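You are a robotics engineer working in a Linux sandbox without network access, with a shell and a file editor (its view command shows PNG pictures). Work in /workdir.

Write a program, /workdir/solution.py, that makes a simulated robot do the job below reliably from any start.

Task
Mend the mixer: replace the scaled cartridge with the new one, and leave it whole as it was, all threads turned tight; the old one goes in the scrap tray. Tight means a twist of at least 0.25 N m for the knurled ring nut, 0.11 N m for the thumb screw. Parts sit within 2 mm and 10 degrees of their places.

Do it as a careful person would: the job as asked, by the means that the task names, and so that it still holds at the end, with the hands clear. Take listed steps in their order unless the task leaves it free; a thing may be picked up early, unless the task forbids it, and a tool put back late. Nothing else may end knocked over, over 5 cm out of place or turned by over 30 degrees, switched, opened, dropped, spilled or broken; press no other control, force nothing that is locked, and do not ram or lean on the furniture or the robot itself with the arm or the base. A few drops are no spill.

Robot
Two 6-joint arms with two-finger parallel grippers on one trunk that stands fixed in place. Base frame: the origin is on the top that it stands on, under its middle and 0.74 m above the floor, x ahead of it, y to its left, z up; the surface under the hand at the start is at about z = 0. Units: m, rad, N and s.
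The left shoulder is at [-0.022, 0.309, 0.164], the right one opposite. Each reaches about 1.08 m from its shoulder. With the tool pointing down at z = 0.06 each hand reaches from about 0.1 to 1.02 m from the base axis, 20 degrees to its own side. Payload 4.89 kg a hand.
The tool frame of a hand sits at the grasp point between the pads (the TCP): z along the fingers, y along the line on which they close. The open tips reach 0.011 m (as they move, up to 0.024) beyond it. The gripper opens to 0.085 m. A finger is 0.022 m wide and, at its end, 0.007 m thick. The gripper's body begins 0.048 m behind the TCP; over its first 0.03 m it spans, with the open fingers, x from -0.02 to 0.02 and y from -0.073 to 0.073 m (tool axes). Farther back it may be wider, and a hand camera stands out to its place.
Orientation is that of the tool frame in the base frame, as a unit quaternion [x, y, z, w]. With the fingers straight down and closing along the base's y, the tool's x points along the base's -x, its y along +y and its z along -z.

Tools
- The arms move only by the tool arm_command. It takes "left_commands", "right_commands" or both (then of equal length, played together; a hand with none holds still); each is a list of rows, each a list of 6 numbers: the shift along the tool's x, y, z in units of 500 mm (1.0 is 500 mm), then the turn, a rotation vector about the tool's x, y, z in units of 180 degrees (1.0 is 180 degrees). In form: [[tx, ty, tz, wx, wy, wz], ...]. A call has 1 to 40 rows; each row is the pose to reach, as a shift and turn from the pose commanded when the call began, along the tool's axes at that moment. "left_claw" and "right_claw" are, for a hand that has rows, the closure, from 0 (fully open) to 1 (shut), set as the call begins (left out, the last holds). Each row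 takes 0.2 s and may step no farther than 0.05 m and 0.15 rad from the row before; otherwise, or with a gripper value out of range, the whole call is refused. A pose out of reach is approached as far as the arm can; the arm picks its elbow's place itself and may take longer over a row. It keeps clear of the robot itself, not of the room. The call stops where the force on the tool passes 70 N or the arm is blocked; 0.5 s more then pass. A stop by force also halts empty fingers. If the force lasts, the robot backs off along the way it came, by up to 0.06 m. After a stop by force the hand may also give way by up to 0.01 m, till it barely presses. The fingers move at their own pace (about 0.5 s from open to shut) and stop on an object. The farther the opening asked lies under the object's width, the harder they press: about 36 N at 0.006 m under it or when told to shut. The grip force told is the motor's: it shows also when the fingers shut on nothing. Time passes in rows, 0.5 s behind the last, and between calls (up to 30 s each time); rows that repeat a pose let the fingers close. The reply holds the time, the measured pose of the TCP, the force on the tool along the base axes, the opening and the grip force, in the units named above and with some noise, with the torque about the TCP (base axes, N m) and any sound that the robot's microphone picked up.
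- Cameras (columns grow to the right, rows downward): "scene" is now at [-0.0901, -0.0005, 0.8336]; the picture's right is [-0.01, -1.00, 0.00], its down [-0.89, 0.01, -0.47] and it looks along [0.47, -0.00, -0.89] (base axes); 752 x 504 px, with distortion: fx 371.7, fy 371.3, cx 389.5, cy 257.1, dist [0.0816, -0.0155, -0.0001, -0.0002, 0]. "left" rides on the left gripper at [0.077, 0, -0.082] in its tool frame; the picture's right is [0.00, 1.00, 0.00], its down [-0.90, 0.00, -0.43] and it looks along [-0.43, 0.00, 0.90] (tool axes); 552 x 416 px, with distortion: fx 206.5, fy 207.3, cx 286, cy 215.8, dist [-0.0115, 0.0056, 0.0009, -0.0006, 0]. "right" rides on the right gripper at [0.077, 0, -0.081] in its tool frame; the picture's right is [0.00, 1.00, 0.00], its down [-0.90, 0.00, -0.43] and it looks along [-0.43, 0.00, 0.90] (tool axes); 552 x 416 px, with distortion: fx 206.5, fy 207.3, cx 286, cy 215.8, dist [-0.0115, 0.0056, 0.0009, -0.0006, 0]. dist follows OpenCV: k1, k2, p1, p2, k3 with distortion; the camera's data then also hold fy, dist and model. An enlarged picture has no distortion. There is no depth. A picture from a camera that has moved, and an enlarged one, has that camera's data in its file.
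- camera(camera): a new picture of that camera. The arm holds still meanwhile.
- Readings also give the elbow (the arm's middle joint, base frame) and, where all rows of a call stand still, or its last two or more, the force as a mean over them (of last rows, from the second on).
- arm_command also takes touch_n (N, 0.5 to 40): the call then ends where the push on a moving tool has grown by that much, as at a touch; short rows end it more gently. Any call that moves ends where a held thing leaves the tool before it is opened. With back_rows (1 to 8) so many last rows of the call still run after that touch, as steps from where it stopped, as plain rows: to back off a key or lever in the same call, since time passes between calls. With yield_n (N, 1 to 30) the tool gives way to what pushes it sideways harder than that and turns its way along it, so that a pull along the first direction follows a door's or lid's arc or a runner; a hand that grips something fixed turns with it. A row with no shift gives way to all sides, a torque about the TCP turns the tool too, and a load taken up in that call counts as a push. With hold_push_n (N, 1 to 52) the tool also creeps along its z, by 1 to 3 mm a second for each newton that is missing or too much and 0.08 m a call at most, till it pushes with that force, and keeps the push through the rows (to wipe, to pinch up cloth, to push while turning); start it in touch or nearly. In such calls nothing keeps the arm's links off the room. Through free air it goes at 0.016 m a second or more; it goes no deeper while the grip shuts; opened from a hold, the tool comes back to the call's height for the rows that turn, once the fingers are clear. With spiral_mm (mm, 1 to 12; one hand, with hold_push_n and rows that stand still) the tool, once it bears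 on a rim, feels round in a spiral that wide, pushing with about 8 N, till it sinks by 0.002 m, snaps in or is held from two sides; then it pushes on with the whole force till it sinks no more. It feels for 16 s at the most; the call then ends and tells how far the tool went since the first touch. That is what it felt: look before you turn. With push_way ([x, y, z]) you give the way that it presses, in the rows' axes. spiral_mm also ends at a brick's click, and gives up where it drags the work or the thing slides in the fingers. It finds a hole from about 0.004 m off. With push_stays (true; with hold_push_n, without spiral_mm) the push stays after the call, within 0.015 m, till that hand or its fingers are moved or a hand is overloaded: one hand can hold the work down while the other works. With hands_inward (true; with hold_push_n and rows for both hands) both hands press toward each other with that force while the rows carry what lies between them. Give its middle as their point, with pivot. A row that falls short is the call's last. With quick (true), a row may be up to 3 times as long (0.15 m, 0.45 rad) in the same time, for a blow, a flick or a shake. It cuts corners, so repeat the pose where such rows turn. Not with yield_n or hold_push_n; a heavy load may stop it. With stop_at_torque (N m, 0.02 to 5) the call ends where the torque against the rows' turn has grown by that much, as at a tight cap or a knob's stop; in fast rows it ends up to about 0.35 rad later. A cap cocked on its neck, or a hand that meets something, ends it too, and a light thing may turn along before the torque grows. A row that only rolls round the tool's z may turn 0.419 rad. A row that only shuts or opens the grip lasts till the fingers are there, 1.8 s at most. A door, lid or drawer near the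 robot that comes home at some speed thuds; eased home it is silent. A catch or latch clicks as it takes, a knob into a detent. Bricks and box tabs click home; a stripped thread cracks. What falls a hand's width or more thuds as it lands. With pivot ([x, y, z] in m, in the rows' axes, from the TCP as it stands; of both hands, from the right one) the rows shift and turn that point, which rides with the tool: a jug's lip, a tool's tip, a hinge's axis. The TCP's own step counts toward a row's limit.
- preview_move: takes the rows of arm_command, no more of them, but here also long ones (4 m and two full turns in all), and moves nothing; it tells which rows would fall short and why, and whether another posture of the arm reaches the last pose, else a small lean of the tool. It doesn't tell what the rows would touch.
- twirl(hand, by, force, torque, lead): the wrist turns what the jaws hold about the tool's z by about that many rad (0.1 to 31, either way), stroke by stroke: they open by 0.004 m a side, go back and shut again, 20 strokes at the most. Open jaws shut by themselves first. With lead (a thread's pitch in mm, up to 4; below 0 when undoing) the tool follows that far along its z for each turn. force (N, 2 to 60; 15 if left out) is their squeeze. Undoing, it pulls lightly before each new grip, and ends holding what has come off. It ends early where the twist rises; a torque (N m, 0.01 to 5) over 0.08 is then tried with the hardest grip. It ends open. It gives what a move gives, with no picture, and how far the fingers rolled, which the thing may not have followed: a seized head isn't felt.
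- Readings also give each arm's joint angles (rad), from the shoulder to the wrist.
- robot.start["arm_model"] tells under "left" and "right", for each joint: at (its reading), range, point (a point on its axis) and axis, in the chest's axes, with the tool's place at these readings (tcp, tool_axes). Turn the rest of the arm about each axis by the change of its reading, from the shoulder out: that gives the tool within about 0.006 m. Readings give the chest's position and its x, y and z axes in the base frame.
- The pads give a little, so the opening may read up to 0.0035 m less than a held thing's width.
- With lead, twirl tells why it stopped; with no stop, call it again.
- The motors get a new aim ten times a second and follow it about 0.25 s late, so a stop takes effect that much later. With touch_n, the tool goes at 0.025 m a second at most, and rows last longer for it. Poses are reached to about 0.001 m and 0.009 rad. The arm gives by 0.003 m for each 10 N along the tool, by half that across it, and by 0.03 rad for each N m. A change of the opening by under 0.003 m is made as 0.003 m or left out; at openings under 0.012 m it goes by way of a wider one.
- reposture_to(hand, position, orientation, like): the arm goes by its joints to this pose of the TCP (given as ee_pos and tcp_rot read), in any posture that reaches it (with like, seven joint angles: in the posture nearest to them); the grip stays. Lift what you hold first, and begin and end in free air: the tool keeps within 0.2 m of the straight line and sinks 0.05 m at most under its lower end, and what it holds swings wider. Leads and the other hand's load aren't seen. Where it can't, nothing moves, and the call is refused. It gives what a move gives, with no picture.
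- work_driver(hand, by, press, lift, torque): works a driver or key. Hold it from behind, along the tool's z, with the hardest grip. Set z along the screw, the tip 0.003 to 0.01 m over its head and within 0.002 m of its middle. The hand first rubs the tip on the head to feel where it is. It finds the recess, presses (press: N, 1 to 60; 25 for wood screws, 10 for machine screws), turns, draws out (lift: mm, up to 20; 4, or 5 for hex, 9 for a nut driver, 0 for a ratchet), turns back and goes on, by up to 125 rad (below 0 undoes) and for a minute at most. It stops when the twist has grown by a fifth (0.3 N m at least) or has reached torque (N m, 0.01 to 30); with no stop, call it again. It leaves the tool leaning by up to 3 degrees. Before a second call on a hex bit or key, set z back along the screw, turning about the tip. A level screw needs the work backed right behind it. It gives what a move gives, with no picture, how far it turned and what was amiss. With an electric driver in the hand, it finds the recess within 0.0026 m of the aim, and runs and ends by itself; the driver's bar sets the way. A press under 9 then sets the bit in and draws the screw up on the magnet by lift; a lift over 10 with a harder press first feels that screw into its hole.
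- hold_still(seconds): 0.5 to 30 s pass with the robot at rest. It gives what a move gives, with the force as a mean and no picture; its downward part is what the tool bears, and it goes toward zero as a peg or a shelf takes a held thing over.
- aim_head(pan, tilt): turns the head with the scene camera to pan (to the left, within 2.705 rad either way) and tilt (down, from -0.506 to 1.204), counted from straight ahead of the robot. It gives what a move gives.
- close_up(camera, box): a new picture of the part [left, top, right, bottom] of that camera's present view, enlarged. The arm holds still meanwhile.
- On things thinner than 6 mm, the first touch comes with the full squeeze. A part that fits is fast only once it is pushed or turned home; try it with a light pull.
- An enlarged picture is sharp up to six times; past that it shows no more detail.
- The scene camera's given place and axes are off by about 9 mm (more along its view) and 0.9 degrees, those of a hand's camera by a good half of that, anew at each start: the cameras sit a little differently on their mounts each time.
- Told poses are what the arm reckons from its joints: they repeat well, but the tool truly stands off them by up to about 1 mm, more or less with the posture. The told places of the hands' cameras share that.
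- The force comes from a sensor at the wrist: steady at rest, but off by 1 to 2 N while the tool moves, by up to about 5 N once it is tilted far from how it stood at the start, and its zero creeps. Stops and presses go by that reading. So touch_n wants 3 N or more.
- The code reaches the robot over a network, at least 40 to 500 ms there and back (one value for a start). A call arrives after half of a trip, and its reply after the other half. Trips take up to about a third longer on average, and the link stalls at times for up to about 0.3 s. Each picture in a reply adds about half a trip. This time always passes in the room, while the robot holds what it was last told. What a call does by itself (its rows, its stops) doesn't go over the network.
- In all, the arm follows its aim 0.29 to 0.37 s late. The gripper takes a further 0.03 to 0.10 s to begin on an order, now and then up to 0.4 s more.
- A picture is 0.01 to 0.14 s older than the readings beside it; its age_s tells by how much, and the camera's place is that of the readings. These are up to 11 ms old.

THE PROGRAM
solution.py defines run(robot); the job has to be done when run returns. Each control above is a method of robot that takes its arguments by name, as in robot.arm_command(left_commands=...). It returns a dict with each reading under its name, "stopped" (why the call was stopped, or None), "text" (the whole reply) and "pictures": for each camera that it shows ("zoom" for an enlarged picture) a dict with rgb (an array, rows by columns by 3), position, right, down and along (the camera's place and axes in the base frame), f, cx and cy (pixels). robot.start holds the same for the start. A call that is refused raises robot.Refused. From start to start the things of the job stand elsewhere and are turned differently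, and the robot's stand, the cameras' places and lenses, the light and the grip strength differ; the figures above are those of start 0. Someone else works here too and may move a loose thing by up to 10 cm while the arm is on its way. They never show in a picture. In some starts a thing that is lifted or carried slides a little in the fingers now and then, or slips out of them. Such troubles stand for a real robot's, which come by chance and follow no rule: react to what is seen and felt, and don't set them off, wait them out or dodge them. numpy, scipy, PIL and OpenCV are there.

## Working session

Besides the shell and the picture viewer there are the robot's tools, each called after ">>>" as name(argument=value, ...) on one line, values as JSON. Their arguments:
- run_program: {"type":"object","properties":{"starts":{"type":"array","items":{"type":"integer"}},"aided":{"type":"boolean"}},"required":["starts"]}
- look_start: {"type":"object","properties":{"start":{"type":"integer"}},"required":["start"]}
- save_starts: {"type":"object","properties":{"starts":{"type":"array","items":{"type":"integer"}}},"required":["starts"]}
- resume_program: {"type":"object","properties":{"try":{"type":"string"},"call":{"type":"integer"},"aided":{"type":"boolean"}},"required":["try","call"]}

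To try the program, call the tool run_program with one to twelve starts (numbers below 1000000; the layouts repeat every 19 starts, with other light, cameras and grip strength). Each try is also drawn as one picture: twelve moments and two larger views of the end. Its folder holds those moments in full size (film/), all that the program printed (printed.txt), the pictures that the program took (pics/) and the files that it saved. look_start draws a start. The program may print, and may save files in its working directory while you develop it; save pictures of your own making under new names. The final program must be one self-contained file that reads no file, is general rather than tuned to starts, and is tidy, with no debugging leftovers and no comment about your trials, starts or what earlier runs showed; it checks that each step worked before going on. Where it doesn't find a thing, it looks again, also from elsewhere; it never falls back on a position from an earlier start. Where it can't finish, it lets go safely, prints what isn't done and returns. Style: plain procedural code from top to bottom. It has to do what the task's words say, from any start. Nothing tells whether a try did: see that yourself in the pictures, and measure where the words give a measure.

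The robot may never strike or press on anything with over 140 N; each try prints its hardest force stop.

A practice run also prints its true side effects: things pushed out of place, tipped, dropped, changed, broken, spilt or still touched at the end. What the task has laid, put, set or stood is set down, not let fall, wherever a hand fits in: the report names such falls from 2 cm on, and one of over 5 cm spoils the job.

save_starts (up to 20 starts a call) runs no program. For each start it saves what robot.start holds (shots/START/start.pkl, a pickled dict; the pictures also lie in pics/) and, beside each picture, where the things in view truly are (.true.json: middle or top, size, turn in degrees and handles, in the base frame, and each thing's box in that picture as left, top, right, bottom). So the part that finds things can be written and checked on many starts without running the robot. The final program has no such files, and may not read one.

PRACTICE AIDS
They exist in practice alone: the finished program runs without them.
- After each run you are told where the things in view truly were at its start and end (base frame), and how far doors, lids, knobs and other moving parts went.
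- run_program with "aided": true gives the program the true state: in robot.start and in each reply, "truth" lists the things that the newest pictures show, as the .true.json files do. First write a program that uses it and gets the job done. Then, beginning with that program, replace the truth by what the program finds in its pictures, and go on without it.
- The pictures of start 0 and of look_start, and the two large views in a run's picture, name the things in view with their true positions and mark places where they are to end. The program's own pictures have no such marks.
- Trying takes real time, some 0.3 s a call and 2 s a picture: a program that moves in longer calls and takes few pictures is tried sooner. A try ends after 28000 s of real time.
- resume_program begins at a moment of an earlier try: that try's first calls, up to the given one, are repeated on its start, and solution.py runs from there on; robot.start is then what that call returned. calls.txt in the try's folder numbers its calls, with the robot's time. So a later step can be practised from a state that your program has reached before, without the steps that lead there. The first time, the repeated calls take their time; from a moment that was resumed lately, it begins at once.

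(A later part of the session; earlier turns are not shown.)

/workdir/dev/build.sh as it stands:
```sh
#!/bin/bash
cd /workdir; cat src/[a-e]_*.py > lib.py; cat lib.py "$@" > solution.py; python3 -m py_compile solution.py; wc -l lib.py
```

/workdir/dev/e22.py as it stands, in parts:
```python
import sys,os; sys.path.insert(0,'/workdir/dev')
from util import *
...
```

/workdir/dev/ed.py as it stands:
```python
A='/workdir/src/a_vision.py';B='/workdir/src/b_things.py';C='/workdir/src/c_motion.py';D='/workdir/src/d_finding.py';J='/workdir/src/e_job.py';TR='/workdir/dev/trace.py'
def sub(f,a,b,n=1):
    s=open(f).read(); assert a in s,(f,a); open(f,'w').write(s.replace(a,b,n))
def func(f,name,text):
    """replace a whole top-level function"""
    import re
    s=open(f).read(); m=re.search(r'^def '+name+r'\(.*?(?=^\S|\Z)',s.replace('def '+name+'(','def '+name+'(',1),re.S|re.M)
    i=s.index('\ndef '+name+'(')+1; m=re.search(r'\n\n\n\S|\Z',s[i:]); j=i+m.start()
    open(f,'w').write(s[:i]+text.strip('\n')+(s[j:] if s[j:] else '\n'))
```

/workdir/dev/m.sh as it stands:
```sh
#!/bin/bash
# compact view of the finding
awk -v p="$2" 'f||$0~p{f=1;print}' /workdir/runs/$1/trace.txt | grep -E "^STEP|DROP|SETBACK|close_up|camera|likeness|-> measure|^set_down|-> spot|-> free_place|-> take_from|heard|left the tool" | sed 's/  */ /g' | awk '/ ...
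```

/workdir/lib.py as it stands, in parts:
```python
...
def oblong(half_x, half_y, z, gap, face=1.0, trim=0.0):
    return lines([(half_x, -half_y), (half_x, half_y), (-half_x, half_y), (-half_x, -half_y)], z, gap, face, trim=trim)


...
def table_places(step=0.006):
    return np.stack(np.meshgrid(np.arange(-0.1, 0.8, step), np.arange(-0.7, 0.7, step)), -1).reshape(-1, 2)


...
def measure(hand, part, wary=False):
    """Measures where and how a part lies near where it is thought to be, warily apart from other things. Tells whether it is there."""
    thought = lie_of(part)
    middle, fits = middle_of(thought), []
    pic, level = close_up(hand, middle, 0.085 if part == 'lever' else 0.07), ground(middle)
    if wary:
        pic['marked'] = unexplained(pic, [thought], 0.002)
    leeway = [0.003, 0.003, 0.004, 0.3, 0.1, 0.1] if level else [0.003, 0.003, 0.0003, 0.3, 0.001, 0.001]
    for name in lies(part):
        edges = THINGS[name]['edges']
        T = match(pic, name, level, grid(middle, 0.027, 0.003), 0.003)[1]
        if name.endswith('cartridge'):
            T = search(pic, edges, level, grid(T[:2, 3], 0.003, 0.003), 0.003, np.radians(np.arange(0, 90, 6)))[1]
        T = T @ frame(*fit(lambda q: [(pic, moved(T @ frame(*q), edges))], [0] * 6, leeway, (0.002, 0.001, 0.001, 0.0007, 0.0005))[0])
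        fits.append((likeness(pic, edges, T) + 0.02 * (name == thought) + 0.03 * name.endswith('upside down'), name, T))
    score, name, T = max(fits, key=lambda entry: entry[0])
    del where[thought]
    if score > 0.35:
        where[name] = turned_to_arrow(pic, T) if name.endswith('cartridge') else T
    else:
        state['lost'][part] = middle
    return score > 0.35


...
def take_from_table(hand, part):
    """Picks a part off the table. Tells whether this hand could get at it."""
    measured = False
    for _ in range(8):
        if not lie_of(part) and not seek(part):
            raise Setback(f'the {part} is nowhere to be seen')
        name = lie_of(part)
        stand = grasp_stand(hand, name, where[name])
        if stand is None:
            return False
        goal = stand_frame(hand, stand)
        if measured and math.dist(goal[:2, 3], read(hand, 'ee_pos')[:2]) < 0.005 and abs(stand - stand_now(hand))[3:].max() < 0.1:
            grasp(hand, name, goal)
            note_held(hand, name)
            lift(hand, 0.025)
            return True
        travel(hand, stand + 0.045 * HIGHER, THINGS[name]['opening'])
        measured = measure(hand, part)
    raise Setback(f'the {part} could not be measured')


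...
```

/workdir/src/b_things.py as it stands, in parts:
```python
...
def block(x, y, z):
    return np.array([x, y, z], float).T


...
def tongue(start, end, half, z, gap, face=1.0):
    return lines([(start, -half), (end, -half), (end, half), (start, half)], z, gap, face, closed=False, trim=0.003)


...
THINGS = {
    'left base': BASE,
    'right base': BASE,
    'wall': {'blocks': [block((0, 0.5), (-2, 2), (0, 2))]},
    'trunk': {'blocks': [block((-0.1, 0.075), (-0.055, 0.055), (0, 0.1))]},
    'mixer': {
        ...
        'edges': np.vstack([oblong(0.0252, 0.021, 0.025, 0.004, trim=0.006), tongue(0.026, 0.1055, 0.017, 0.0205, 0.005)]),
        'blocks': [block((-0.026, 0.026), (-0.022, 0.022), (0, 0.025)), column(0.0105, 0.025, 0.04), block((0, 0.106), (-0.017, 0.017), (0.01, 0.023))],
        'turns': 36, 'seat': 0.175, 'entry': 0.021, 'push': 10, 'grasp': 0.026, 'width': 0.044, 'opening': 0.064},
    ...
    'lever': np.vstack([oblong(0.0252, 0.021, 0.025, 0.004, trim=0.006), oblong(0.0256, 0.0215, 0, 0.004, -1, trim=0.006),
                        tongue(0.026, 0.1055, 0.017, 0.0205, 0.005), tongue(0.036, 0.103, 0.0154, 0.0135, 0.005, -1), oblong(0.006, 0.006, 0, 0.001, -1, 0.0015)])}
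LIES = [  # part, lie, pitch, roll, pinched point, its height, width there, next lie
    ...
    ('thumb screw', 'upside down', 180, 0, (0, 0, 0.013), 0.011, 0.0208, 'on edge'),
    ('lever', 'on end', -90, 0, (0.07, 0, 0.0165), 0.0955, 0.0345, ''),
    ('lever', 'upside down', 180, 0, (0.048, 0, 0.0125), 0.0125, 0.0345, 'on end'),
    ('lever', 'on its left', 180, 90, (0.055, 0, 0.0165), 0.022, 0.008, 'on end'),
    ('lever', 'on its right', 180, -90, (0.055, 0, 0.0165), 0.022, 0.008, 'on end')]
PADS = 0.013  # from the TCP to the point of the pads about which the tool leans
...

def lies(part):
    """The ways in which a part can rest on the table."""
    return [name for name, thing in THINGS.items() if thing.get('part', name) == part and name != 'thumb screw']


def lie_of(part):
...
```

View /workdir/start0/pics/000_scene.png

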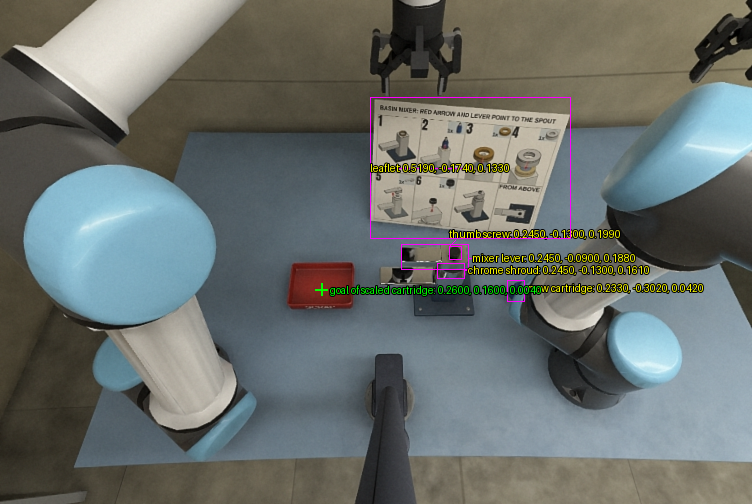

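```bash
cd /workdir && cat > /tmp/e.py <<'EOF'
import sys; sys.path.insert(0,'/workdir/dev')
from ed import *
sub(B,"""                        tongue(0.026, 0.1055, 0.017, 0.0205, 0.005), tongue(0.036, 0.103, 0.0154, 0.0135, 0.005, -1), oblong(0.006, 0.006, 0, 0.001, -1, 0.0015)])}""",
"""                        tongue(0.026, 0.1047, 0.0164, 0.0243, 0.005), tongue(0.03, 0.1047, 0.0164, 0.0194, 0.005, -1), oblong(0.006, 0.006, 0, 0.001, -1, 0.0015)])}""")
sub(B,"block((0, 0.106), (-0.017, 0.017), (0.01, 0.023))]","block((0, 0.106), (-0.017, 0.017), (0.019, 0.025))]")
sub(B,"""    ('lever', 'on end', -90, 0, (0.07, 0, 0.0165), 0.0955, 0.0345, ''),
    ('lever', 'upside down', 180, 0, (0.048, 0, 0.0125), 0.0125, 0.0345, 'on end'),
    ('lever', 'on its left', 180, 90, (0.055, 0, 0.0165), 0.022, 0.008, 'on end'),
    ('lever', 'on its right', 180, -90, (0.055, 0, 0.0165), 0.022, 0.008, 'on end')]""",
"""    ('lever', 'on end', -90, 0, (0.07, 0, 0.022), 0.0955, 0.0335, ''),
    ('lever', 'upside down', 180, 0, (0.008, 0, 0.0125), 0.0125, 0.044, 'on end'),
    ('lever', 'on its screw', 174, 0, (0.008, 0, 0.0125), 0.0235, 0.044, 'on end'),
    ('lever', 'on its left', 180, 90, (0.05, 0, 0.022), 0.0215, 0.006, 'on end'),
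    ('lever', 'on its right', 180, -90, (0.05, 0, 0.022), 0.0215, 0.006, 'on end')]""")
func(B,'lies','''
def lies(part):
    """The ways in which a part can come to rest when it falls."""
    return [name for name, thing in THINGS.items() if thing.get('part', name) == part and name not in ('thumb screw', 'lever on end')]
''')
sub(D,"    for name in lies(part):\n        edges = THINGS[name]['edges']\n        T = match","    for name in sorted({thought, *lies(part)}):\n        edges = THINGS[name]['edges']\n        T = match")
sub(D,"np.arange(-0.1, 0.8, step), np.arange(-0.7, 0.7, step)","np.arange(-0.08, 0.8, step), np.arange(-0.64, 0.65, step)")
EOF
python3 /tmp/e.py && cat dev/e22.py && dev/build.sh dev/trace.py && dev/m.sh 033_start110 'STEP|lever' 100 | tail -40
```

```text
import sys,os; sys.path.insert(0,'/workdir/dev')
from util import *
from lib import *
# e22.py lie scale run:n,n ...
TRUE={'ring':'knurled ring nut','leve':'mixer lever','thum':'thumb screw','shro':'chrome shroud','old ':'scaled cartridge','new ':'new cartridge'}
ims=[]; name=sys.argv[1]; k=float(sys.argv[2])
for a in sys.argv[3:]:
  run,ns=a.split(':'); R={r['n']:r for r in recs(run)}
  for n in map(int,ns.split(',')):
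    r=R[n]; pic=r['pic']; t=r['true'][TRUE[name[:4]]]
    middle=np.array(t['centre']); edges=THINGS[name]['edges']
    s,T=match(pic,name,0,grid(middle,0.018,0.003),0.003)
    q,share=fit(lambda q: [(pic, moved(T @ frame(*q), edges))], [0] * 6, [0.003, 0.003, 0.0003, 0.3, 0.001, 0.001], (0.002, 0.001, 0.001, 0.0007, 0.0005))
    T=T@frame(*q); print(n,t['centre'],t['yaw'],t['tilt'],round(s,2),round(share,2),round(likeness(pic,edges,T),2),np.round(T[:3,3],4),round(math.degrees(yaw_of(T))))
    im=draw(pic,moved(T,edges),k); u,v=(project(pic,middle)*k).astype(int)
    im=np.pad(im,((320,320),(320,320),(0,0)))[v:v+640,u:u+640]; ims.append(im)
tile(ims,3)
1394 lib.py
 #203  mixer lever:[157 78 66]y-141t90 L0.4386   True lever fake <[177.3 100.1 0. ] yaw -49.7 tilt 0.0>
 #207  mixer lever:[157 78 65]y128t90 L0.5128   True lever fake <[182.2 79.1 -0. ] yaw -68.2 tilt 0.0>
 #211  mixer lever:[157 78 65]y-169t90 L0.4816   True lever fake <[173.2 69.8 -0. ] yaw -90.9 tilt 0.0>
 #214  mixer lever:[157 78 66]y-141t90 L0.5061   True lever fake <[157.1 46.8 0. ] yaw -104.8 tilt 0.0>
 SETBACK in take_from_table the lever could not be measured
 #219  mixer lever:[157 78 66]y-141t90 L0.4580   True lever fake <[139.2 37.5 0. ] yaw -119.7 tilt 0.0>
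 #222  mixer lever:[157 78 66]y-141t90 L0.2965   False 
 #224 camera scene mixer lever:[157 78 66]y-141t90  -> spot True lever on end <[172.6 81.6 0. ] yaw 120.0 tilt 0.0>
 #227  mixer lever:[157 78 66]y-141t90 L0.2575 L0.4801 L0.2812 L0.4438 L0.4339   True lever on end <[149.8 74.7 -0. ] yaw 26.6 tilt 0.0>
 #230  mixer lever:[157 78 66]y-141t90 L0.2270 L0.6001 L0.2712 L0.2374 L0.4045   True lever on end <[160. 81.1 0. ] yaw -143.2 tilt 0.0>
 #234  mixer lever:[157 78 66]y-141t90 L0.3202 L0.4885 L0.2708 L0.4087 L0.3931   True lever on end <[160.6 81. -0. ] yaw -145.5 tilt 0.0>
 -> take_from_table True 
 -> free_place <[ 140. -140. 0.] yaw -158.1 tilt 0.0> 
set_down left
 #242  mixer lever:[ 104 -156 57]y22t4  IH <[47.3 0.1 96.6] yaw 0.1 tilt 29.7> world <[ 163.8 -131. 60.7] yaw -158.0 tilt 89.6>
 #248  mixer lever:[ 103 -155 13]y21t0 L0.7323 L0.4529 L0.4412 L0.3619 L0.4450   True lever <[ 140.1 -141. -0. ] yaw -159.1 tilt 0.0>
 #252  mixer lever:[ 103 -155 13]y21t0 L0.8436 L0.3164 L0.4140 L0.3124 L0.3281   True lever <[ 140.4 -140.4 -0. ] yaw -159.2 tilt 0.0>
 #255  mixer lever:[ 103 -155 13]y21t0 L0.6987 L0.2797 L0.3466 L0.2915 L0.2372   True lever <[ 140.4 -139.9 -0. ] yaw -157.8 tilt 0.0>
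 #257 camera scene mixer lever:[ 103 -155 13]y21t0  -> spot True lever <[ 143.5 -137.6 0. ] yaw -154.0 tilt 0.0>
 #260  mixer lever:[ 103 -155 13]y21t0 L0.7722 L0.4738 L0.4365 L0.3526 L0.3419   True lever <[ 140. -141.1 -0. ] yaw -159.1 tilt 0.0>
 #263  mixer lever:[ 103 -155 13]y21t0 L0.7800 L0.2475 L0.3816 L0.3467 L0.3301   True lever <[ 140.3 -140.7 -0.1] yaw -159.3 tilt 0.0>
 -> take_from_table True 
 -> free_place <[460. 240. 0.] yaw 83.8 tilt 0.0> 
set_down left
 #271  mixer lever:[464 280 60]y-96t0  IH <[ 0.5 0.1 26. ] yaw 179.8 tilt 0.3> world <[459.5 241. 47.6] yaw 83.7 tilt 0.3>
 #277  chrome shroud:[462 120 11]y-39t180 L0.5100 L0.2299 L0.5721   True shroud upside down <[462.2 121. 0. ] yaw 0.3 tilt 0.0>
 -> take_from_table True 
 -> free_place <[360. 320. 0.] yaw 96.9 tilt 0.0> 
set_down left
 #289  chrome shroud:[360 322 73]y-173t90  IH <[ 6.5 0. 24.3] yaw -0.1 tilt 30.0> world <[360.9 311.4 74.2] yaw 97.0 tilt 89.9>
 #295  chrome shroud:[356 323 29]y-173t90 L0.1788 L0.5753 L0.1468   True shroud on edge <[356.5 320.1 0.1] yaw 96.0 tilt 0.0>
 -> take_from_table True 
 -> free_place <[600. 220. 0.] yaw 83.1 tilt 0.0> 
set_down left
 #303  chrome shroud:[600 219 56]y-176t0  IH <[15.8 0.1 38.7] yaw 0.4 tilt 30.1> world <[596.4 190.3 58.9] yaw 83.0 tilt 90.0>
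 #309  chrome shroud:[600 220 11]y-177t0 L0.7314 L0.2181 L0.3780   True shroud <[599.8 219.7 0. ] yaw -0.4 tilt 0.0>
 -> take_from_table True 
 -> free_place <[620. 220. 0.] yaw -150.3 tilt 0.0> 
set_down left
 #317  chrome shroud:[620 220 56]y33t0  IH <[ 0.1 0.1 24.8] yaw 53.8 tilt 0.3> world <[620.4 220.3 45.4] yaw -150.6 tilt 0.2>
```

```bash
cd /workdir && python3 dev/e22.py 'lever on end' 1 033_start110:203,207,211,214,219,230
```

```text
203 [0.157, 0.078, 0.066] -141.0 90 0.47 0.66 0.49 [ 0.1654  0.0815 -0.    ] -143
207 [0.157, 0.078, 0.065] 128.0 90 0.44 0.34 0.29 [0.1849 0.0897 0.    ] -153
211 [0.157, 0.078, 0.065] -169.0 90 0.45 0.58 0.5 [ 0.1789  0.0579 -0.    ] -179
214 [0.157, 0.078, 0.066] -141.0 90 0.39 0.85 0.39 [0.1709 0.0557 0.    ] 168
219 [0.157, 0.078, 0.066] -141.0 90 0.41 0.61 0.49 [ 0.1649  0.0835 -0.    ] -142
230 [0.157, 0.078, 0.066] -141.0 90 0.61 0.77 0.68 [0.1643 0.0844 0.    ] -143
```

View /workdir/m1.png

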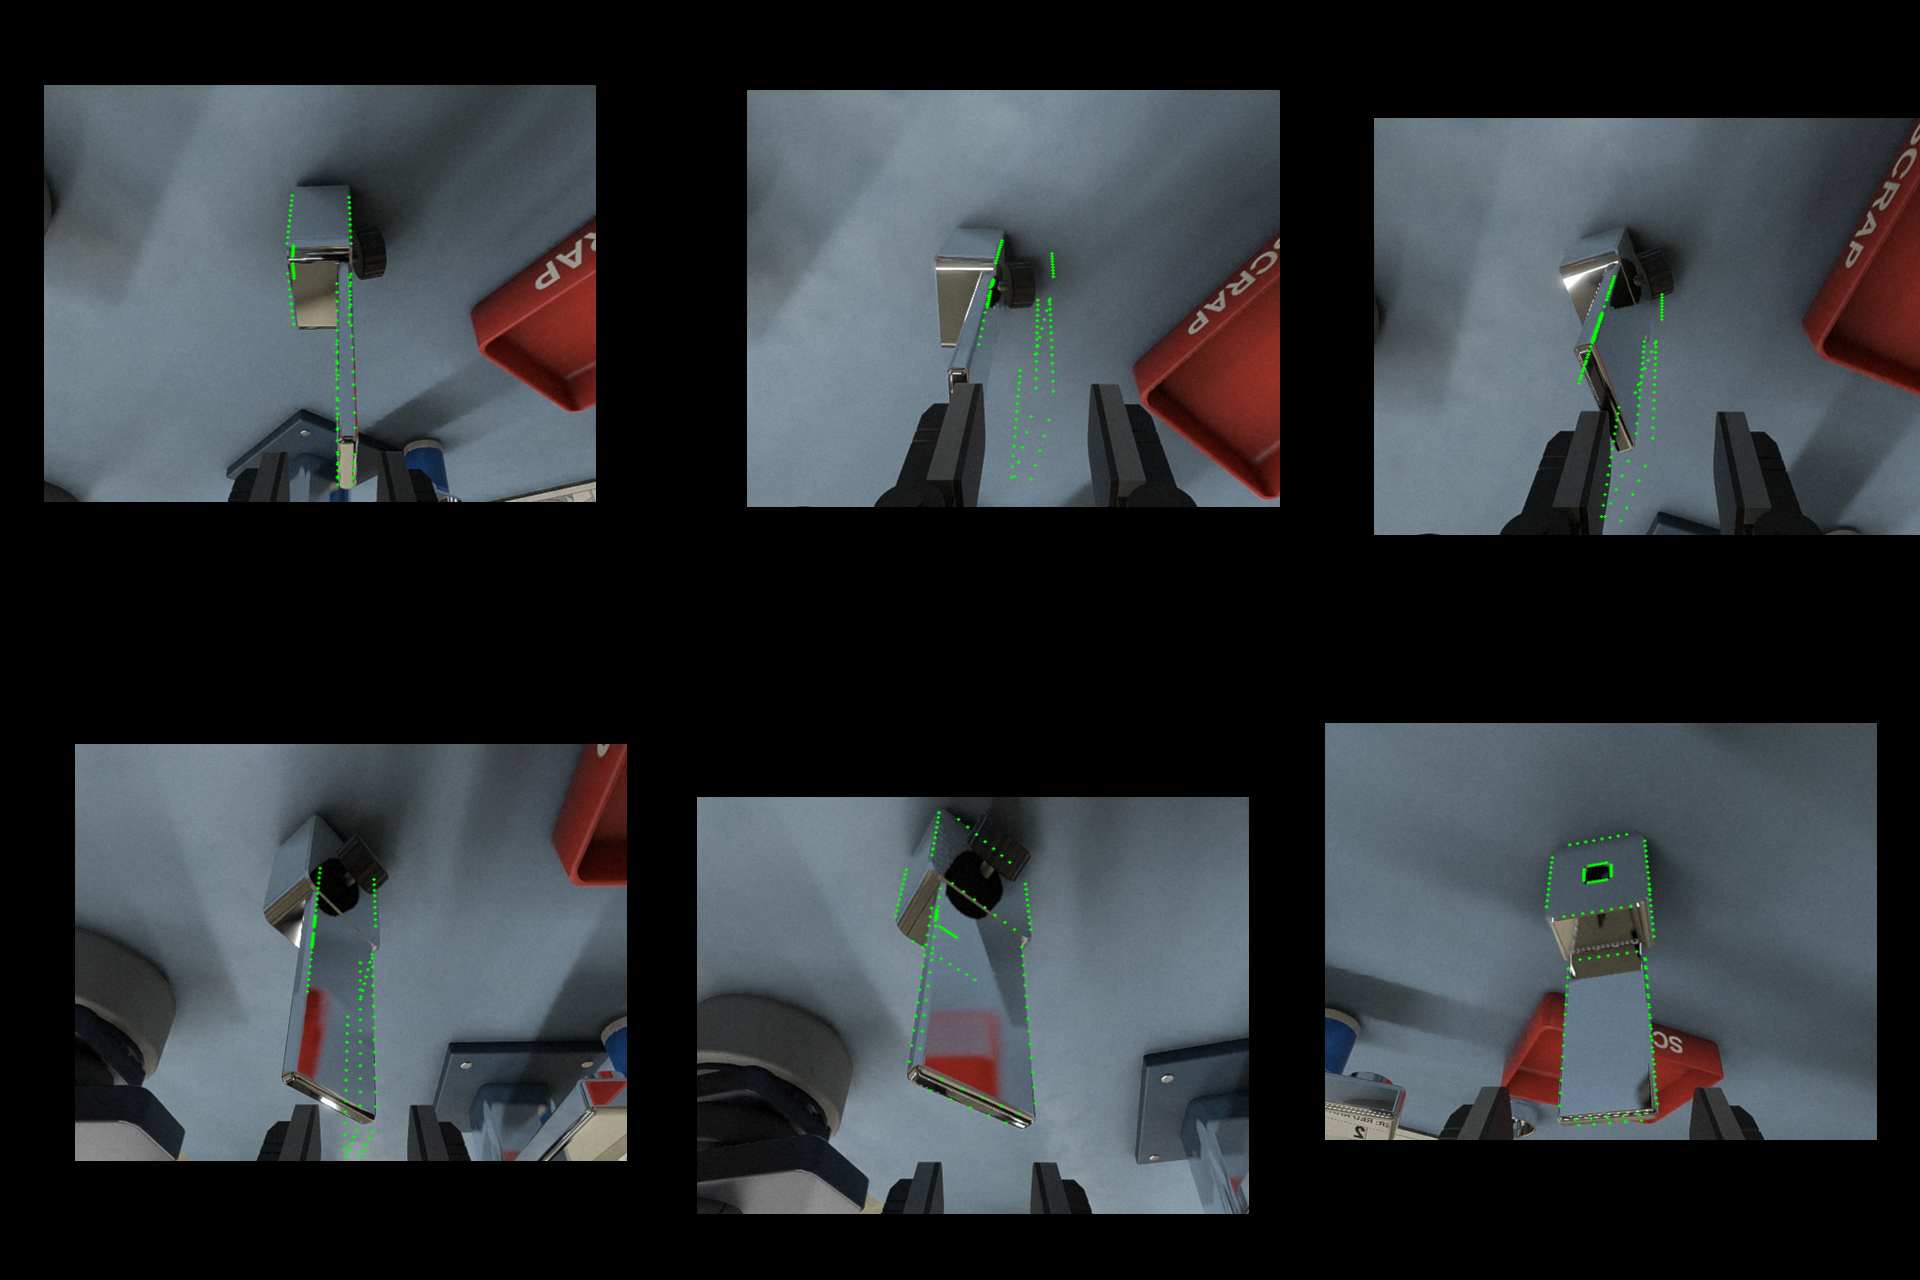

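```bash
cd /workdir && cat > /tmp/e.py <<'EOF'
import sys; sys.path.insert(0,'/workdir/dev')
from ed import *
sub(D,"for name in sorted({thought, *lies(part)}):","for name in lies(part):")
sub(J,"        measured = measure(hand, part)\n","        measured = name not in lies(part) or measure(hand, part)\n")
EOF
python3 /tmp/e.py && dev/build.sh dev/trace.py
```

```text
1394 lib.py
```

>>> run_program(starts=[111,112,113,114,115,116,117,118,119,120,121,122], aided=true)

```text
start 111: the program ran to its end; ended at 565 s after 252 calls; force stops 0; side effects: none; picture: runs/034_start111/film.png
truly, at the start (base frame, m): new cartridge middle [0.285, -0.379, 0.042], turned 178.0 degrees; mixer lever middle [0.245, -0.09, 0.188], turned -90.0 degrees; chrome shroud middle [0.245, -0.13, 0.161], turned -90.0 degrees; thumb screw middle [0.245, -0.13, 0.199], turned -90.0 degrees; scrap top [0.26, 0.16, 0.004], turned -90.0 degrees; leaflet middle [0.444, -0.179, 0.133], turned -87.0 degrees
truly, at the end (base frame, m): mixer lever middle [0.245, -0.09, 0.187], turned -90.0 degrees; knurled ring nut middle [0.245, -0.13, 0.158], turned -132.0 degrees; chrome shroud middle [0.245, -0.13, 0.161], turned 145.0 degrees; thumb screw middle [0.245, -0.13, 0.199], turned 51.0 degrees; scaled cartridge middle [0.262, 0.16, 0.046], turned 29.0 degrees; scrap top [0.26, 0.16, 0.004], turned -90.0 degrees
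While trying to put the old cartridge in the scrap tray: the old cartridge slipped out of the fingers.
The mixer is mended.
calls 252 time 565.4

start 112: the program ran to its end; ended at 525 s after 236 calls; force stops 0; side effects: none; picture: runs/034_start112/film.png
truly, at the start (base frame, m): new cartridge middle [0.152, -0.219, 0.042], turned -136.0 degrees; mixer lever middle [0.295, -0.041, 0.188], turned -90.0 degrees; chrome shroud middle [0.295, -0.08, 0.161], turned -90.0 degrees; thumb screw middle [0.295, -0.08, 0.199], turned -90.0 degrees; scrap top [0.31, 0.21, 0.004], turned -90.0 degrees; leaflet middle [0.595, -0.052, 0.133], turned -94.0 degrees
truly, at the end (base frame, m): mixer lever middle [0.295, -0.04, 0.187], turned -90.0 degrees; knurled ring nut middle [0.295, -0.08, 0.158], turned 73.0 degrees; chrome shroud middle [0.295, -0.08, 0.161], turned -37.0 degrees; thumb screw middle [0.295, -0.08, 0.199], turned 47.0 degrees; scaled cartridge middle [0.309, 0.21, 0.046], turned -55.0 degrees; scrap top [0.31, 0.21, 0.004], turned -90.0 degrees
The mixer is mended.
calls 236 time 525.1

start 113: the program ran to its end; ended at 733 s after 287 calls; force stops 0; side effects: none; picture: runs/034_start113/film.png
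truly, at the start (base frame, m): new cartridge middle [0.258, -0.094, 0.042], turned 93.0 degrees; mixer lever middle [0.245, 0.06, 0.188], turned -90.0 degrees; chrome shroud middle [0.245, 0.02, 0.161], turned -90.0 degrees; thumb screw middle [0.245, 0.02, 0.199], turned -90.0 degrees; scrap top [0.26, 0.31, 0.004], turned -90.0 degrees; leaflet middle [0.584, 0.166, 0.133], turned -80.0 degrees
truly, at the end (base frame, m): mixer lever middle [0.245, 0.06, 0.187], turned -90.0 degrees; chrome shroud middle [0.245, 0.02, 0.161], turned -34.0 degrees; thumb screw middle [0.245, 0.02, 0.199], turned 48.0 degrees; scaled cartridge middle [0.26, 0.294, 0.046], turned 50.0 degrees; scrap top [0.26, 0.31, 0.004], turned -90.0 degrees
While trying to fit the ring nut and turn it tight: the ring nut slipped out of the fingers.
The mixer is mended.
calls 287 time 732.6

start 114: the program ran to its end; ended at 591 s after 239 calls; force stops 0; side effects: none; picture: runs/034_start114/film.png
truly, at the start (base frame, m): new cartridge middle [0.233, -0.302, 0.042], turned -6.0 degrees; mixer lever middle [0.245, -0.09, 0.188], turned -90.0 degrees; chrome shroud middle [0.245, -0.13, 0.161], turned -90.0 degrees; thumb screw middle [0.245, -0.13, 0.199], turned -90.0 degrees; scrap top [0.26, 0.16, 0.004], turned -90.0 degrees; leaflet middle [0.519, -0.174, 0.133], turned -98.0 degrees
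truly, at the end (base frame, m): new cartridge middle [0.245, -0.13, 0.153], turned -90.0 degrees; mixer lever middle [0.245, -0.09, 0.187], turned -90.0 degrees; chrome shroud middle [0.245, -0.13, 0.161], turned -178.0 degrees; thumb screw middle [0.245, -0.13, 0.199], turned 46.0 degrees; scaled cartridge middle [0.258, 0.161, 0.046], turned 29.0 degrees; scrap top [0.26, 0.16, 0.004], turned -90.0 degrees
The mixer is mended.
calls 239 time 590.7

start 115: the program ran to its end; ended at 567 s after 246 calls; force stops 0; side effects: none; picture: runs/034_start115/film.png
truly, at the start (base frame, m): new cartridge middle [0.336, -0.361, 0.042], turned -16.0 degrees; mixer lever middle [0.295, -0.14, 0.188], turned -90.0 degrees; chrome shroud middle [0.295, -0.18, 0.161], turned -90.0 degrees; thumb screw middle [0.295, -0.18, 0.199], turned -90.0 degrees; scrap top [0.31, 0.11, 0.004], turned -90.0 degrees; leaflet middle [0.544, -0.214, 0.133], turned -106.0 degrees
truly, at the end (base frame, m): mixer lever middle [0.295, -0.14, 0.187], turned -90.0 degrees; knurled ring nut middle [0.295, -0.18, 0.158], turned -174.0 degrees; chrome shroud middle [0.295, -0.18, 0.161], turned 67.0 degrees; thumb screw middle [0.295, -0.18, 0.199], turned 47.0 degrees; scaled cartridge middle [0.31, 0.109, 0.046], turned -65.0 degrees; scrap top [0.31, 0.11, 0.004], turned -90.0 degrees
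The mixer is mended.
calls 246 time 567.1

start 116: the program ran to its end; ended at 520 s after 238 calls; force stops 0; side effects: none; picture: runs/034_start116/film.png
truly, at the start (base frame, m): new cartridge middle [0.042, -0.172, 0.042], turned -144.0 degrees; mixer lever middle [0.145, 0.009, 0.188], turned -90.0 degrees; chrome shroud middle [0.145, -0.03, 0.161], turned -90.0 degrees; thumb screw middle [0.145, -0.03, 0.199], turned -90.0 degrees; scrap top [0.16, 0.26, 0.004], turned -90.0 degrees; leaflet middle [0.476, -0.072, 0.133], turned -79.0 degrees
truly, at the end (base frame, m): mixer lever middle [0.144, 0.01, 0.187], turned -89.0 degrees; knurled ring nut middle [0.145, -0.03, 0.158], turned 15.0 degrees; chrome shroud middle [0.145, -0.03, 0.161], turned 69.0 degrees; thumb screw middle [0.145, -0.03, 0.199], turned 41.0 degrees; scaled cartridge middle [0.186, 0.215, 0.046], turned 0.0 degrees; scrap top [0.16, 0.26, 0.004], turned -90.0 degrees
The mixer is mended.
calls 238 time 519.5

start 117: the program ran to its end; ended at 647 s after 241 calls; force stops 0; side effects: none; picture: runs/034_start117/film.png
truly, at the start (base frame, m): new cartridge middle [0.243, -0.1, 0.042], turned 142.0 degrees; mixer lever middle [0.245, 0.059, 0.188], turned -90.0 degrees; chrome shroud middle [0.245, 0.02, 0.161], turned -90.0 degrees; thumb screw middle [0.245, 0.02, 0.199], turned -90.0 degrees; scrap top [0.26, 0.31, 0.004], turned -90.0 degrees; leaflet middle [0.6, 0.078, 0.133], turned -77.0 degrees
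truly, at the end (base frame, m): mixer lever middle [0.245, 0.06, 0.187], turned -90.0 degrees; chrome shroud middle [0.245, 0.02, 0.161], turned -35.0 degrees; thumb screw middle [0.245, 0.02, 0.199], turned 50.0 degrees; scaled cartridge middle [0.26, 0.295, 0.046], turned 50.0 degrees; scrap top [0.26, 0.31, 0.004], turned -90.0 degrees
The mixer is mended.
calls 241 time 647.1

start 118: the program ran to its end; ended at 558 s after 247 calls; force stops 0; side effects: none; picture: runs/034_start118/film.png
truly, at the start (base frame, m): new cartridge middle [0.177, -0.255, 0.042], turned -88.0 degrees; mixer lever middle [0.195, 0.009, 0.188], turned -90.0 degrees; chrome shroud middle [0.195, -0.03, 0.161], turned -90.0 degrees; thumb screw middle [0.195, -0.03, 0.199], turned -90.0 degrees; scrap top [0.21, 0.26, 0.004], turned -90.0 degrees; leaflet middle [0.405, -0.105, 0.133], turned -90.0 degrees
truly, at the end (base frame, m): mixer lever middle [0.195, 0.01, 0.187], turned -90.0 degrees; knurled ring nut middle [0.195, -0.03, 0.158], turned 101.0 degrees; chrome shroud middle [0.195, -0.03, 0.161], turned 137.0 degrees; thumb screw middle [0.195, -0.03, 0.199], turned 45.0 degrees; scaled cartridge middle [0.231, 0.26, 0.046], turned -89.0 degrees; scrap top [0.21, 0.26, 0.004], turned -90.0 degrees
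The mixer is mended.
calls 247 time 558.1

start 119: the program ran to its end; ended at 529 s after 236 calls; force stops 0; side effects: none; picture: runs/034_start119/film.png
truly, at the start (base frame, m): new cartridge middle [0.221, -0.317, 0.042], turned -36.0 degrees; mixer lever middle [0.195, -0.14, 0.188], turned -90.0 degrees; chrome shroud middle [0.195, -0.18, 0.161], turned -90.0 degrees; thumb screw middle [0.195, -0.18, 0.199], turned -90.0 degrees; scrap top [0.21, 0.11, 0.004], turned -90.0 degrees; leaflet middle [0.498, -0.033, 0.133], turned -83.0 degrees
truly, at the end (base frame, m): mixer lever middle [0.195, -0.14, 0.187], turned -89.0 degrees; knurled ring nut middle [0.195, -0.18, 0.158], turned 42.0 degrees; chrome shroud middle [0.195, -0.18, 0.161], turned 150.0 degrees; thumb screw middle [0.195, -0.18, 0.199], turned 46.0 degrees; scaled cartridge middle [0.211, 0.109, 0.046], turned 24.0 degrees; scrap top [0.21, 0.11, 0.004], turned -90.0 degrees
The mixer is mended.
calls 236 time 528.7

start 120: the program ran to its end; ended at 572 s after 248 calls; force stops 0; side effects: none; picture: runs/034_start120/film.png
truly, at the start (base frame, m): new cartridge middle [0.408, -0.014, 0.042], turned -66.0 degrees; mixer lever middle [0.295, -0.04, 0.188], turned -90.0 degrees; chrome shroud middle [0.295, -0.08, 0.161], turned -90.0 degrees; thumb screw middle [0.295, -0.08, 0.199], turned -90.0 degrees; scrap top [0.31, 0.21, 0.004], turned -90.0 degrees; leaflet middle [0.585, -0.054, 0.133], turned -87.0 degrees; scrap tray middle [0.31, 0.21, 0.016], turned -90.0 degrees
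truly, at the end (base frame, m): new cartridge middle [0.295, -0.08, 0.153], turned -89.0 degrees; mixer lever middle [0.294, -0.04, 0.187], turned -89.0 degrees; knurled ring nut middle [0.295, -0.08, 0.158], turned 103.0 degrees; chrome shroud middle [0.295, -0.08, 0.161], turned 136.0 degrees; thumb screw middle [0.295, -0.08, 0.199], turned 42.0 degrees; scaled cartridge middle [0.309, 0.21, 0.046], turned 35.0 degrees; scrap top [0.31, 0.21, 0.004], turned -90.0 degrees
The mixer is mended.
calls 248 time 571.6

start 121: the program ran to its end; ended at 675 s after 251 calls; force stops 0; side effects: none; picture: runs/034_start121/film.png
truly, at the start (base frame, m): new cartridge middle [0.4, 0.042, 0.042], turned 3.0 degrees; mixer lever middle [0.295, 0.059, 0.188], turned -90.0 degrees; chrome shroud middle [0.295, 0.02, 0.161], turned -90.0 degrees; thumb screw middle [0.295, 0.02, 0.199], turned -90.0 degrees; scrap top [0.31, 0.31, 0.004], turned -90.0 degrees; leaflet middle [0.585, -0.082, 0.133], turned -74.0 degrees
truly, at the end (base frame, m): new cartridge middle [0.295, 0.02, 0.153], turned -91.0 degrees; mixer lever middle [0.295, 0.06, 0.187], turned -91.0 degrees; knurled ring nut middle [0.295, 0.02, 0.158], turned 39.0 degrees; chrome shroud middle [0.295, 0.02, 0.161], turned 22.0 degrees; thumb screw middle [0.295, 0.02, 0.199], turned 46.0 degrees; scaled cartridge middle [0.31, 0.31, 0.046], turned -41.0 degrees; scrap top [0.31, 0.31, 0.004], turned -90.0 degrees
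The mixer is mended.
calls 251 time 674.6

start 122: the program ran to its end; ended at 564 s after 249 calls; force stops 0; side effects: none; picture: runs/034_start122/film.png
truly, at the start (base frame, m): new cartridge middle [0.201, -0.241, 0.042], turned 89.0 degrees; mixer lever middle [0.295, -0.04, 0.188], turned -90.0 degrees; chrome shroud middle [0.295, -0.08, 0.161], turned -90.0 degrees; thumb screw middle [0.295, -0.08, 0.199], turned -90.0 degrees; scrap top [0.31, 0.21, 0.004], turned -90.0 degrees; leaflet middle [0.523, -0.153, 0.133], turned -89.0 degrees
truly, at the end (base frame, m): mixer lever middle [0.294, -0.04, 0.187], turned -89.0 degrees; knurled ring nut middle [0.295, -0.08, 0.158], turned -98.0 degrees; chrome shroud middle [0.295, -0.08, 0.161], turned 128.0 degrees; thumb screw middle [0.295, -0.08, 0.199], turned 41.0 degrees; scaled cartridge middle [0.31, 0.21, 0.046], turned 36.0 degrees; scrap top [0.31, 0.21, 0.004], turned -90.0 degrees
The mixer is mended.
calls 249 time 564.2
```

```bash
cd /workdir; for r in runs/034_*; do echo == $r; grep -E "twi |SETBACK|heard|spiral" $r/trace.txt | sed 's/  */ /g; s/hand=left by=1.5 force=30//; s/p=.*Tz/Tz/' | cut -c1-260; done
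```

```text
== runs/034_start111
 #66 t=149.8 arm touch_n=40 n=4 Tz=0.0 w=0.0572 g=27.5 heard: pop
 SETBACK in take_from_mixer the old cartridge slipped out of the fingers
 #184 t=406.7 twi  torque=0.38 lead=1.5 Tz=0.03 w=0.0748 g=0.0 the twist at the wrist rose to the torque asked for fingers rolled: 0.0 | strokes: 2 | stopped: the twist at the wrist rose to the torque asked for
 #204 t=445.5 arm hold_push_n=32 push_way=[0.002523805666963644, -0.0036917157378881828, 0.9999900007699407] n=6 Tz=0.02 w=0.0327 g=5.5 heard: snap
 #247 t=555.4 twi  torque=0.2 lead=0.8 Tz=0.0 w=0.0316 g=0.1 the twist at the wrist rose to the torque asked for fingers rolled: 0.157 | strokes: 2 | stopped: the twist at the wrist rose to the torque asked for
== runs/034_start112
 #66 t=149.3 arm touch_n=40 n=4 Tz=0.0 w=0.0577 g=34.8 heard: pop
 #168 t=374.3 twi  torque=0.38 lead=1.5 Tz=0.01 w=0.0749 g=0.1 the twist at the wrist rose to the torque asked for fingers rolled: 0.0 | strokes: 2 | stopped: the twist at the wrist rose to the torque asked for
 #188 t=410.7 arm hold_push_n=32 push_way=[0.004472437478425741, 9.004907674682702e-05, 0.999989994547028] n=6 Tz=0.07 w=0.0325 g=6.6 heard: snap
 #203 t=438.5 arm hold_push_n=8 push_way=[0.0014083985767972336, 0.0014204019737585735, 0.9999979994338396] spiral_mm=4 n=2 Tz=0.03 w=0.0441 g=34.2 row 2: it sank and bears again, or is held from two sides the left tool went since the first touch: [0.0, 0.0013
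 #232 t=516.9 twi  torque=0.2 lead=0.8 Tz=0.01 w=0.0315 g=0.2 the twist at the wrist rose to the torque asked for fingers rolled: 0.14 | strokes: 2 | stopped: the twist at the wrist rose to the torque asked for
== runs/034_start113
 #66 t=173.1 arm touch_n=40 n=4 Tz=0.01 w=0.0581 g=35.9 heard: pop
 SETBACK in slide_on the ring nut slipped out of the fingers
 #221 t=562.4 twi  torque=0.38 lead=1.5 Tz=0.01 w=0.0748 g=0.0 the twist at the wrist rose to the torque asked for fingers rolled: 0.0 | strokes: 2 | stopped: the twist at the wrist rose to the torque asked for
 #242 t=607.5 arm hold_push_n=32 push_way=[0.0020430826558875065, -0.005273632139169512, 0.9999840071807758] n=6 Tz=-0.07 w=0.0326 g=4.2 heard: snap
 #283 t=723.8 twi  torque=0.2 lead=0.8 Tz=0.0 w=0.0316 g=0.0 the twist at the wrist rose to the torque asked for fingers rolled: 0.157 | strokes: 2 | stopped: the twist at the wrist rose to the torque asked for
== runs/034_start114
 #65 t=162.5 arm touch_n=40 n=4 Tz=-0.02 w=0.0573 g=27.9 heard: pop
 #170 t=423.6 twi  torque=0.38 lead=1.5 Tz=-0.01 w=0.0748 g=0.2 the twist at the wrist rose to the torque asked for fingers rolled: 0.14 | strokes: 2 | stopped: the twist at the wrist rose to the torque asked for
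 #190 t=464.0 arm hold_push_n=32 push_way=[0.00097192904917941, 0.0017478724053144124, 0.9999980001459895] n=6 Tz=-0.03 w=0.0328 g=0.0 heard: snap
 #205 t=498.6 arm hold_push_n=8 push_way=[-8.002336682310946e-06, 0.005657652034394044, 0.9999839953266353] spiral_mm=4 n=2 Tz=-0.02 w=0.044 g=27.8 row 2: it sank and bears again, or is held from two sides the left tool went since the first touch: [-0.0006, -0
 #235 t=581.3 twi  torque=0.2 lead=0.8 Tz=-0.03 w=0.0316 g=0.0 the twist at the wrist rose to the torque asked for fingers rolled: 0.14 | strokes: 2 | stopped: the twist at the wrist rose to the torque asked for
== runs/034_start115
 #66 t=155.8 arm touch_n=40 n=4 Tz=-0.01 w=0.0568 g=43.3 heard: pop
 #179 t=410.4 twi  torque=0.38 lead=1.5 Tz=-0.01 w=0.0744 g=0.1 the twist at the wrist rose to the torque asked for fingers rolled: 0.0 | strokes: 2 | stopped: the twist at the wrist rose to the torque asked for
 #200 t=448.0 arm hold_push_n=32 push_way=[-0.0036493979792408017, -0.0025821589206895487, 0.9999900071249201] n=6 Tz=0.06 w=0.0324 g=5.4 heard: snap
 #242 t=557.4 twi  torque=0.2 lead=0.8 Tz=0.01 w=0.0312 g=0.0 the twist at the wrist rose to the torque asked for fingers rolled: 0.157 | strokes: 2 | stopped: the twist at the wrist rose to the torque asked for
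== runs/034_start116
 #66 t=148.4 arm touch_n=40 n=4 Tz=0.0 w=0.0577 g=36.2 heard: pop
 #169 t=369.3 twi  torque=0.38 lead=1.5 Tz=0.0 w=0.0747 g=0.0 the twist at the wrist rose to the torque asked for fingers rolled: 0.157 | strokes: 2 | stopped: the twist at the wrist rose to the torque asked for
 #190 t=404.8 arm hold_push_n=32 push_way=[0.0054975173147788796, 0.001336368837799232, 0.9999839955827808] n=6 Tz=0.1 w=0.0329 g=8.7 heard: snap
 #205 t=433.4 arm hold_push_n=8 push_way=[-0.004263180901109607, -0.007059955607703334, 0.9999659905793905] spiral_mm=4 n=2 Tz=0.02 w=0.044 g=36.0 row 2: it sank and bears again, or is held from two sides the left tool went since the first touch: [-0.0004, 0.0
 #234 t=512.4 twi  torque=0.2 lead=0.8 Tz=0.0 w=0.0316 g=0.0 the twist at the wrist rose to the torque asked for fingers rolled: 0.157 | strokes: 2 | stopped: the twist at the wrist rose to the torque asked for
== runs/034_start117
 #66 t=180.8 arm touch_n=40 n=4 Tz=0.0 w=0.058 g=35.6 heard: pop
 #175 t=475.3 twi  torque=0.38 lead=1.5 Tz=0.01 w=0.0743 g=0.0 the twist at the wrist rose to the torque asked for fingers rolled: 0.0 | strokes: 2 | stopped: the twist at the wrist rose to the torque asked for
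 #196 t=520.6 arm hold_push_n=32 push_way=[-0.0005882094025473068, -0.006298242174214019, 0.9999799928774641] n=6 Tz=0.01 w=0.0321 g=5.8 heard: snap
 #237 t=638.0 twi  torque=0.2 lead=0.8 Tz=0.02 w=0.0316 g=0.0 the twist at the wrist rose to the torque asked for fingers rolled: 0.14 | strokes: 2 | stopped: the twist at the wrist rose to the torque asked for
== runs/034_start118
 #66 t=149.1 arm touch_n=40 n=4 Tz=-0.03 w=0.0568 g=34.6 heard: pop
 #179 t=407.2 twi  torque=0.38 lead=1.5 Tz=-0.02 w=0.0648 g=0.0 the twist at the wrist rose to the torque asked for fingers rolled: 0.262 | strokes: 2 | stopped: the twist at the wrist rose to the torque asked for
 #199 t=443.8 arm hold_push_n=32 push_way=[0.0009499753006421835, 0.0017599542411897294, 0.9999980000519988] n=6 Tz=-0.1 w=0.0328 g=9.1 heard: snap
 #243 t=550.6 twi  torque=0.2 lead=0.8 Tz=-0.01 w=0.0316 g=0.0 the twist at the wrist rose to the torque asked for fingers rolled: 0.157 | strokes: 2 | stopped: the twist at the wrist rose to the torque asked for
== runs/034_start119
 #66 t=149.8 arm touch_n=40 n=4 Tz=-0.01 w=0.058 g=32.0 heard: pop
 #169 t=380.5 twi  torque=0.38 lead=1.5 Tz=0.01 w=0.0744 g=0.1 the twist at the wrist rose to the torque asked for fingers rolled: 0.157 | strokes: 2 | stopped: the twist at the wrist rose to the torque asked for
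 #190 t=418.6 arm hold_push_n=32 push_way=[0.0033736081118487, -0.002146478146993782, 0.9999920056679816] n=6 Tz=0.01 w=0.0328 g=4.5 heard: snap
 #232 t=519.5 twi  torque=0.2 lead=0.8 Tz=-0.01 w=0.0317 g=0.1 the twist at the wrist rose to the torque asked for fingers rolled: 0.157 | strokes: 2 | stopped: the twist at the wrist rose to the torque asked for
== runs/034_start120
 #74 t=173.2 arm touch_n=40 n=4 Tz=0.0 w=0.0576 g=28.6 heard: pop
 #181 t=418.2 twi  torque=0.38 lead=1.5 Tz=0.02 w=0.0749 g=0.1 the twist at the wrist rose to the torque asked for fingers rolled: 0.0 | strokes: 2 | stopped: the twist at the wrist rose to the torque asked for
 #201 t=457.6 arm hold_push_n=32 push_way=[0.0036145397259507175, -0.0017113086313129502, 0.9999920032306953] n=6 Tz=0.04 w=0.0331 g=4.8 heard: snap
 #244 t=563.1 twi  torque=0.2 lead=0.8 Tz=0.0 w=0.0317 g=0.1 the twist at the wrist rose to the torque asked for fingers rolled: 0.244 | strokes: 2 | stopped: the twist at the wrist rose to the torque asked for
== runs/034_start121
 #74 t=202.3 arm touch_n=40 n=4 Tz=-0.02 w=0.058 g=35.5 heard: pop
 #181 t=488.5 twi  torque=0.38 lead=1.5 Tz=-0.01 w=0.0749 g=0.1 the twist at the wrist rose to the torque asked for fingers rolled: 0.0 | strokes: 2 | stopped: the twist at the wrist rose to the torque asked for
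 #203 t=536.9 arm hold_push_n=32 push_way=[-0.005184031104186625, -0.002264013584081504, 0.9999839999039994] n=6 Tz=-0.02 w=0.0324 g=7.8 heard: snap
 #247 t=665.3 twi  torque=0.2 lead=0.8 Tz=-0.01 w=0.0317 g=0.0 the twist at the wrist rose to the torque asked for fingers rolled: 0.14 | strokes: 2 | stopped: the twist at the wrist rose to the torque asked for
== runs/034_start122
 #66 t=153.2 arm touch_n=40 n=4 Tz=-0.01 w=0.0577 g=38.4 heard: pop
 #178 t=407.3 twi  torque=0.38 lead=1.5 Tz=-0.01 w=0.0744 g=0.0 the twist at the wrist rose to the torque asked for fingers rolled: 0.0 | strokes: 2 | stopped: the twist at the wrist rose to the torque asked for
 #199 t=444.7 arm hold_push_n=32 push_way=[-0.0, -0.0, 1.0] n=6 Tz=-0.07 w=0.0325 g=9.0 heard: snap
 #244 t=554.3 twi  torque=0.2 lead=0.8 Tz=-0.01 w=0.0304 g=0.1 the twist at the wrist rose to the torque asked for fingers rolled: 0.157 | strokes: 2 | stopped: the twist at the wrist rose to the torque asked for
```

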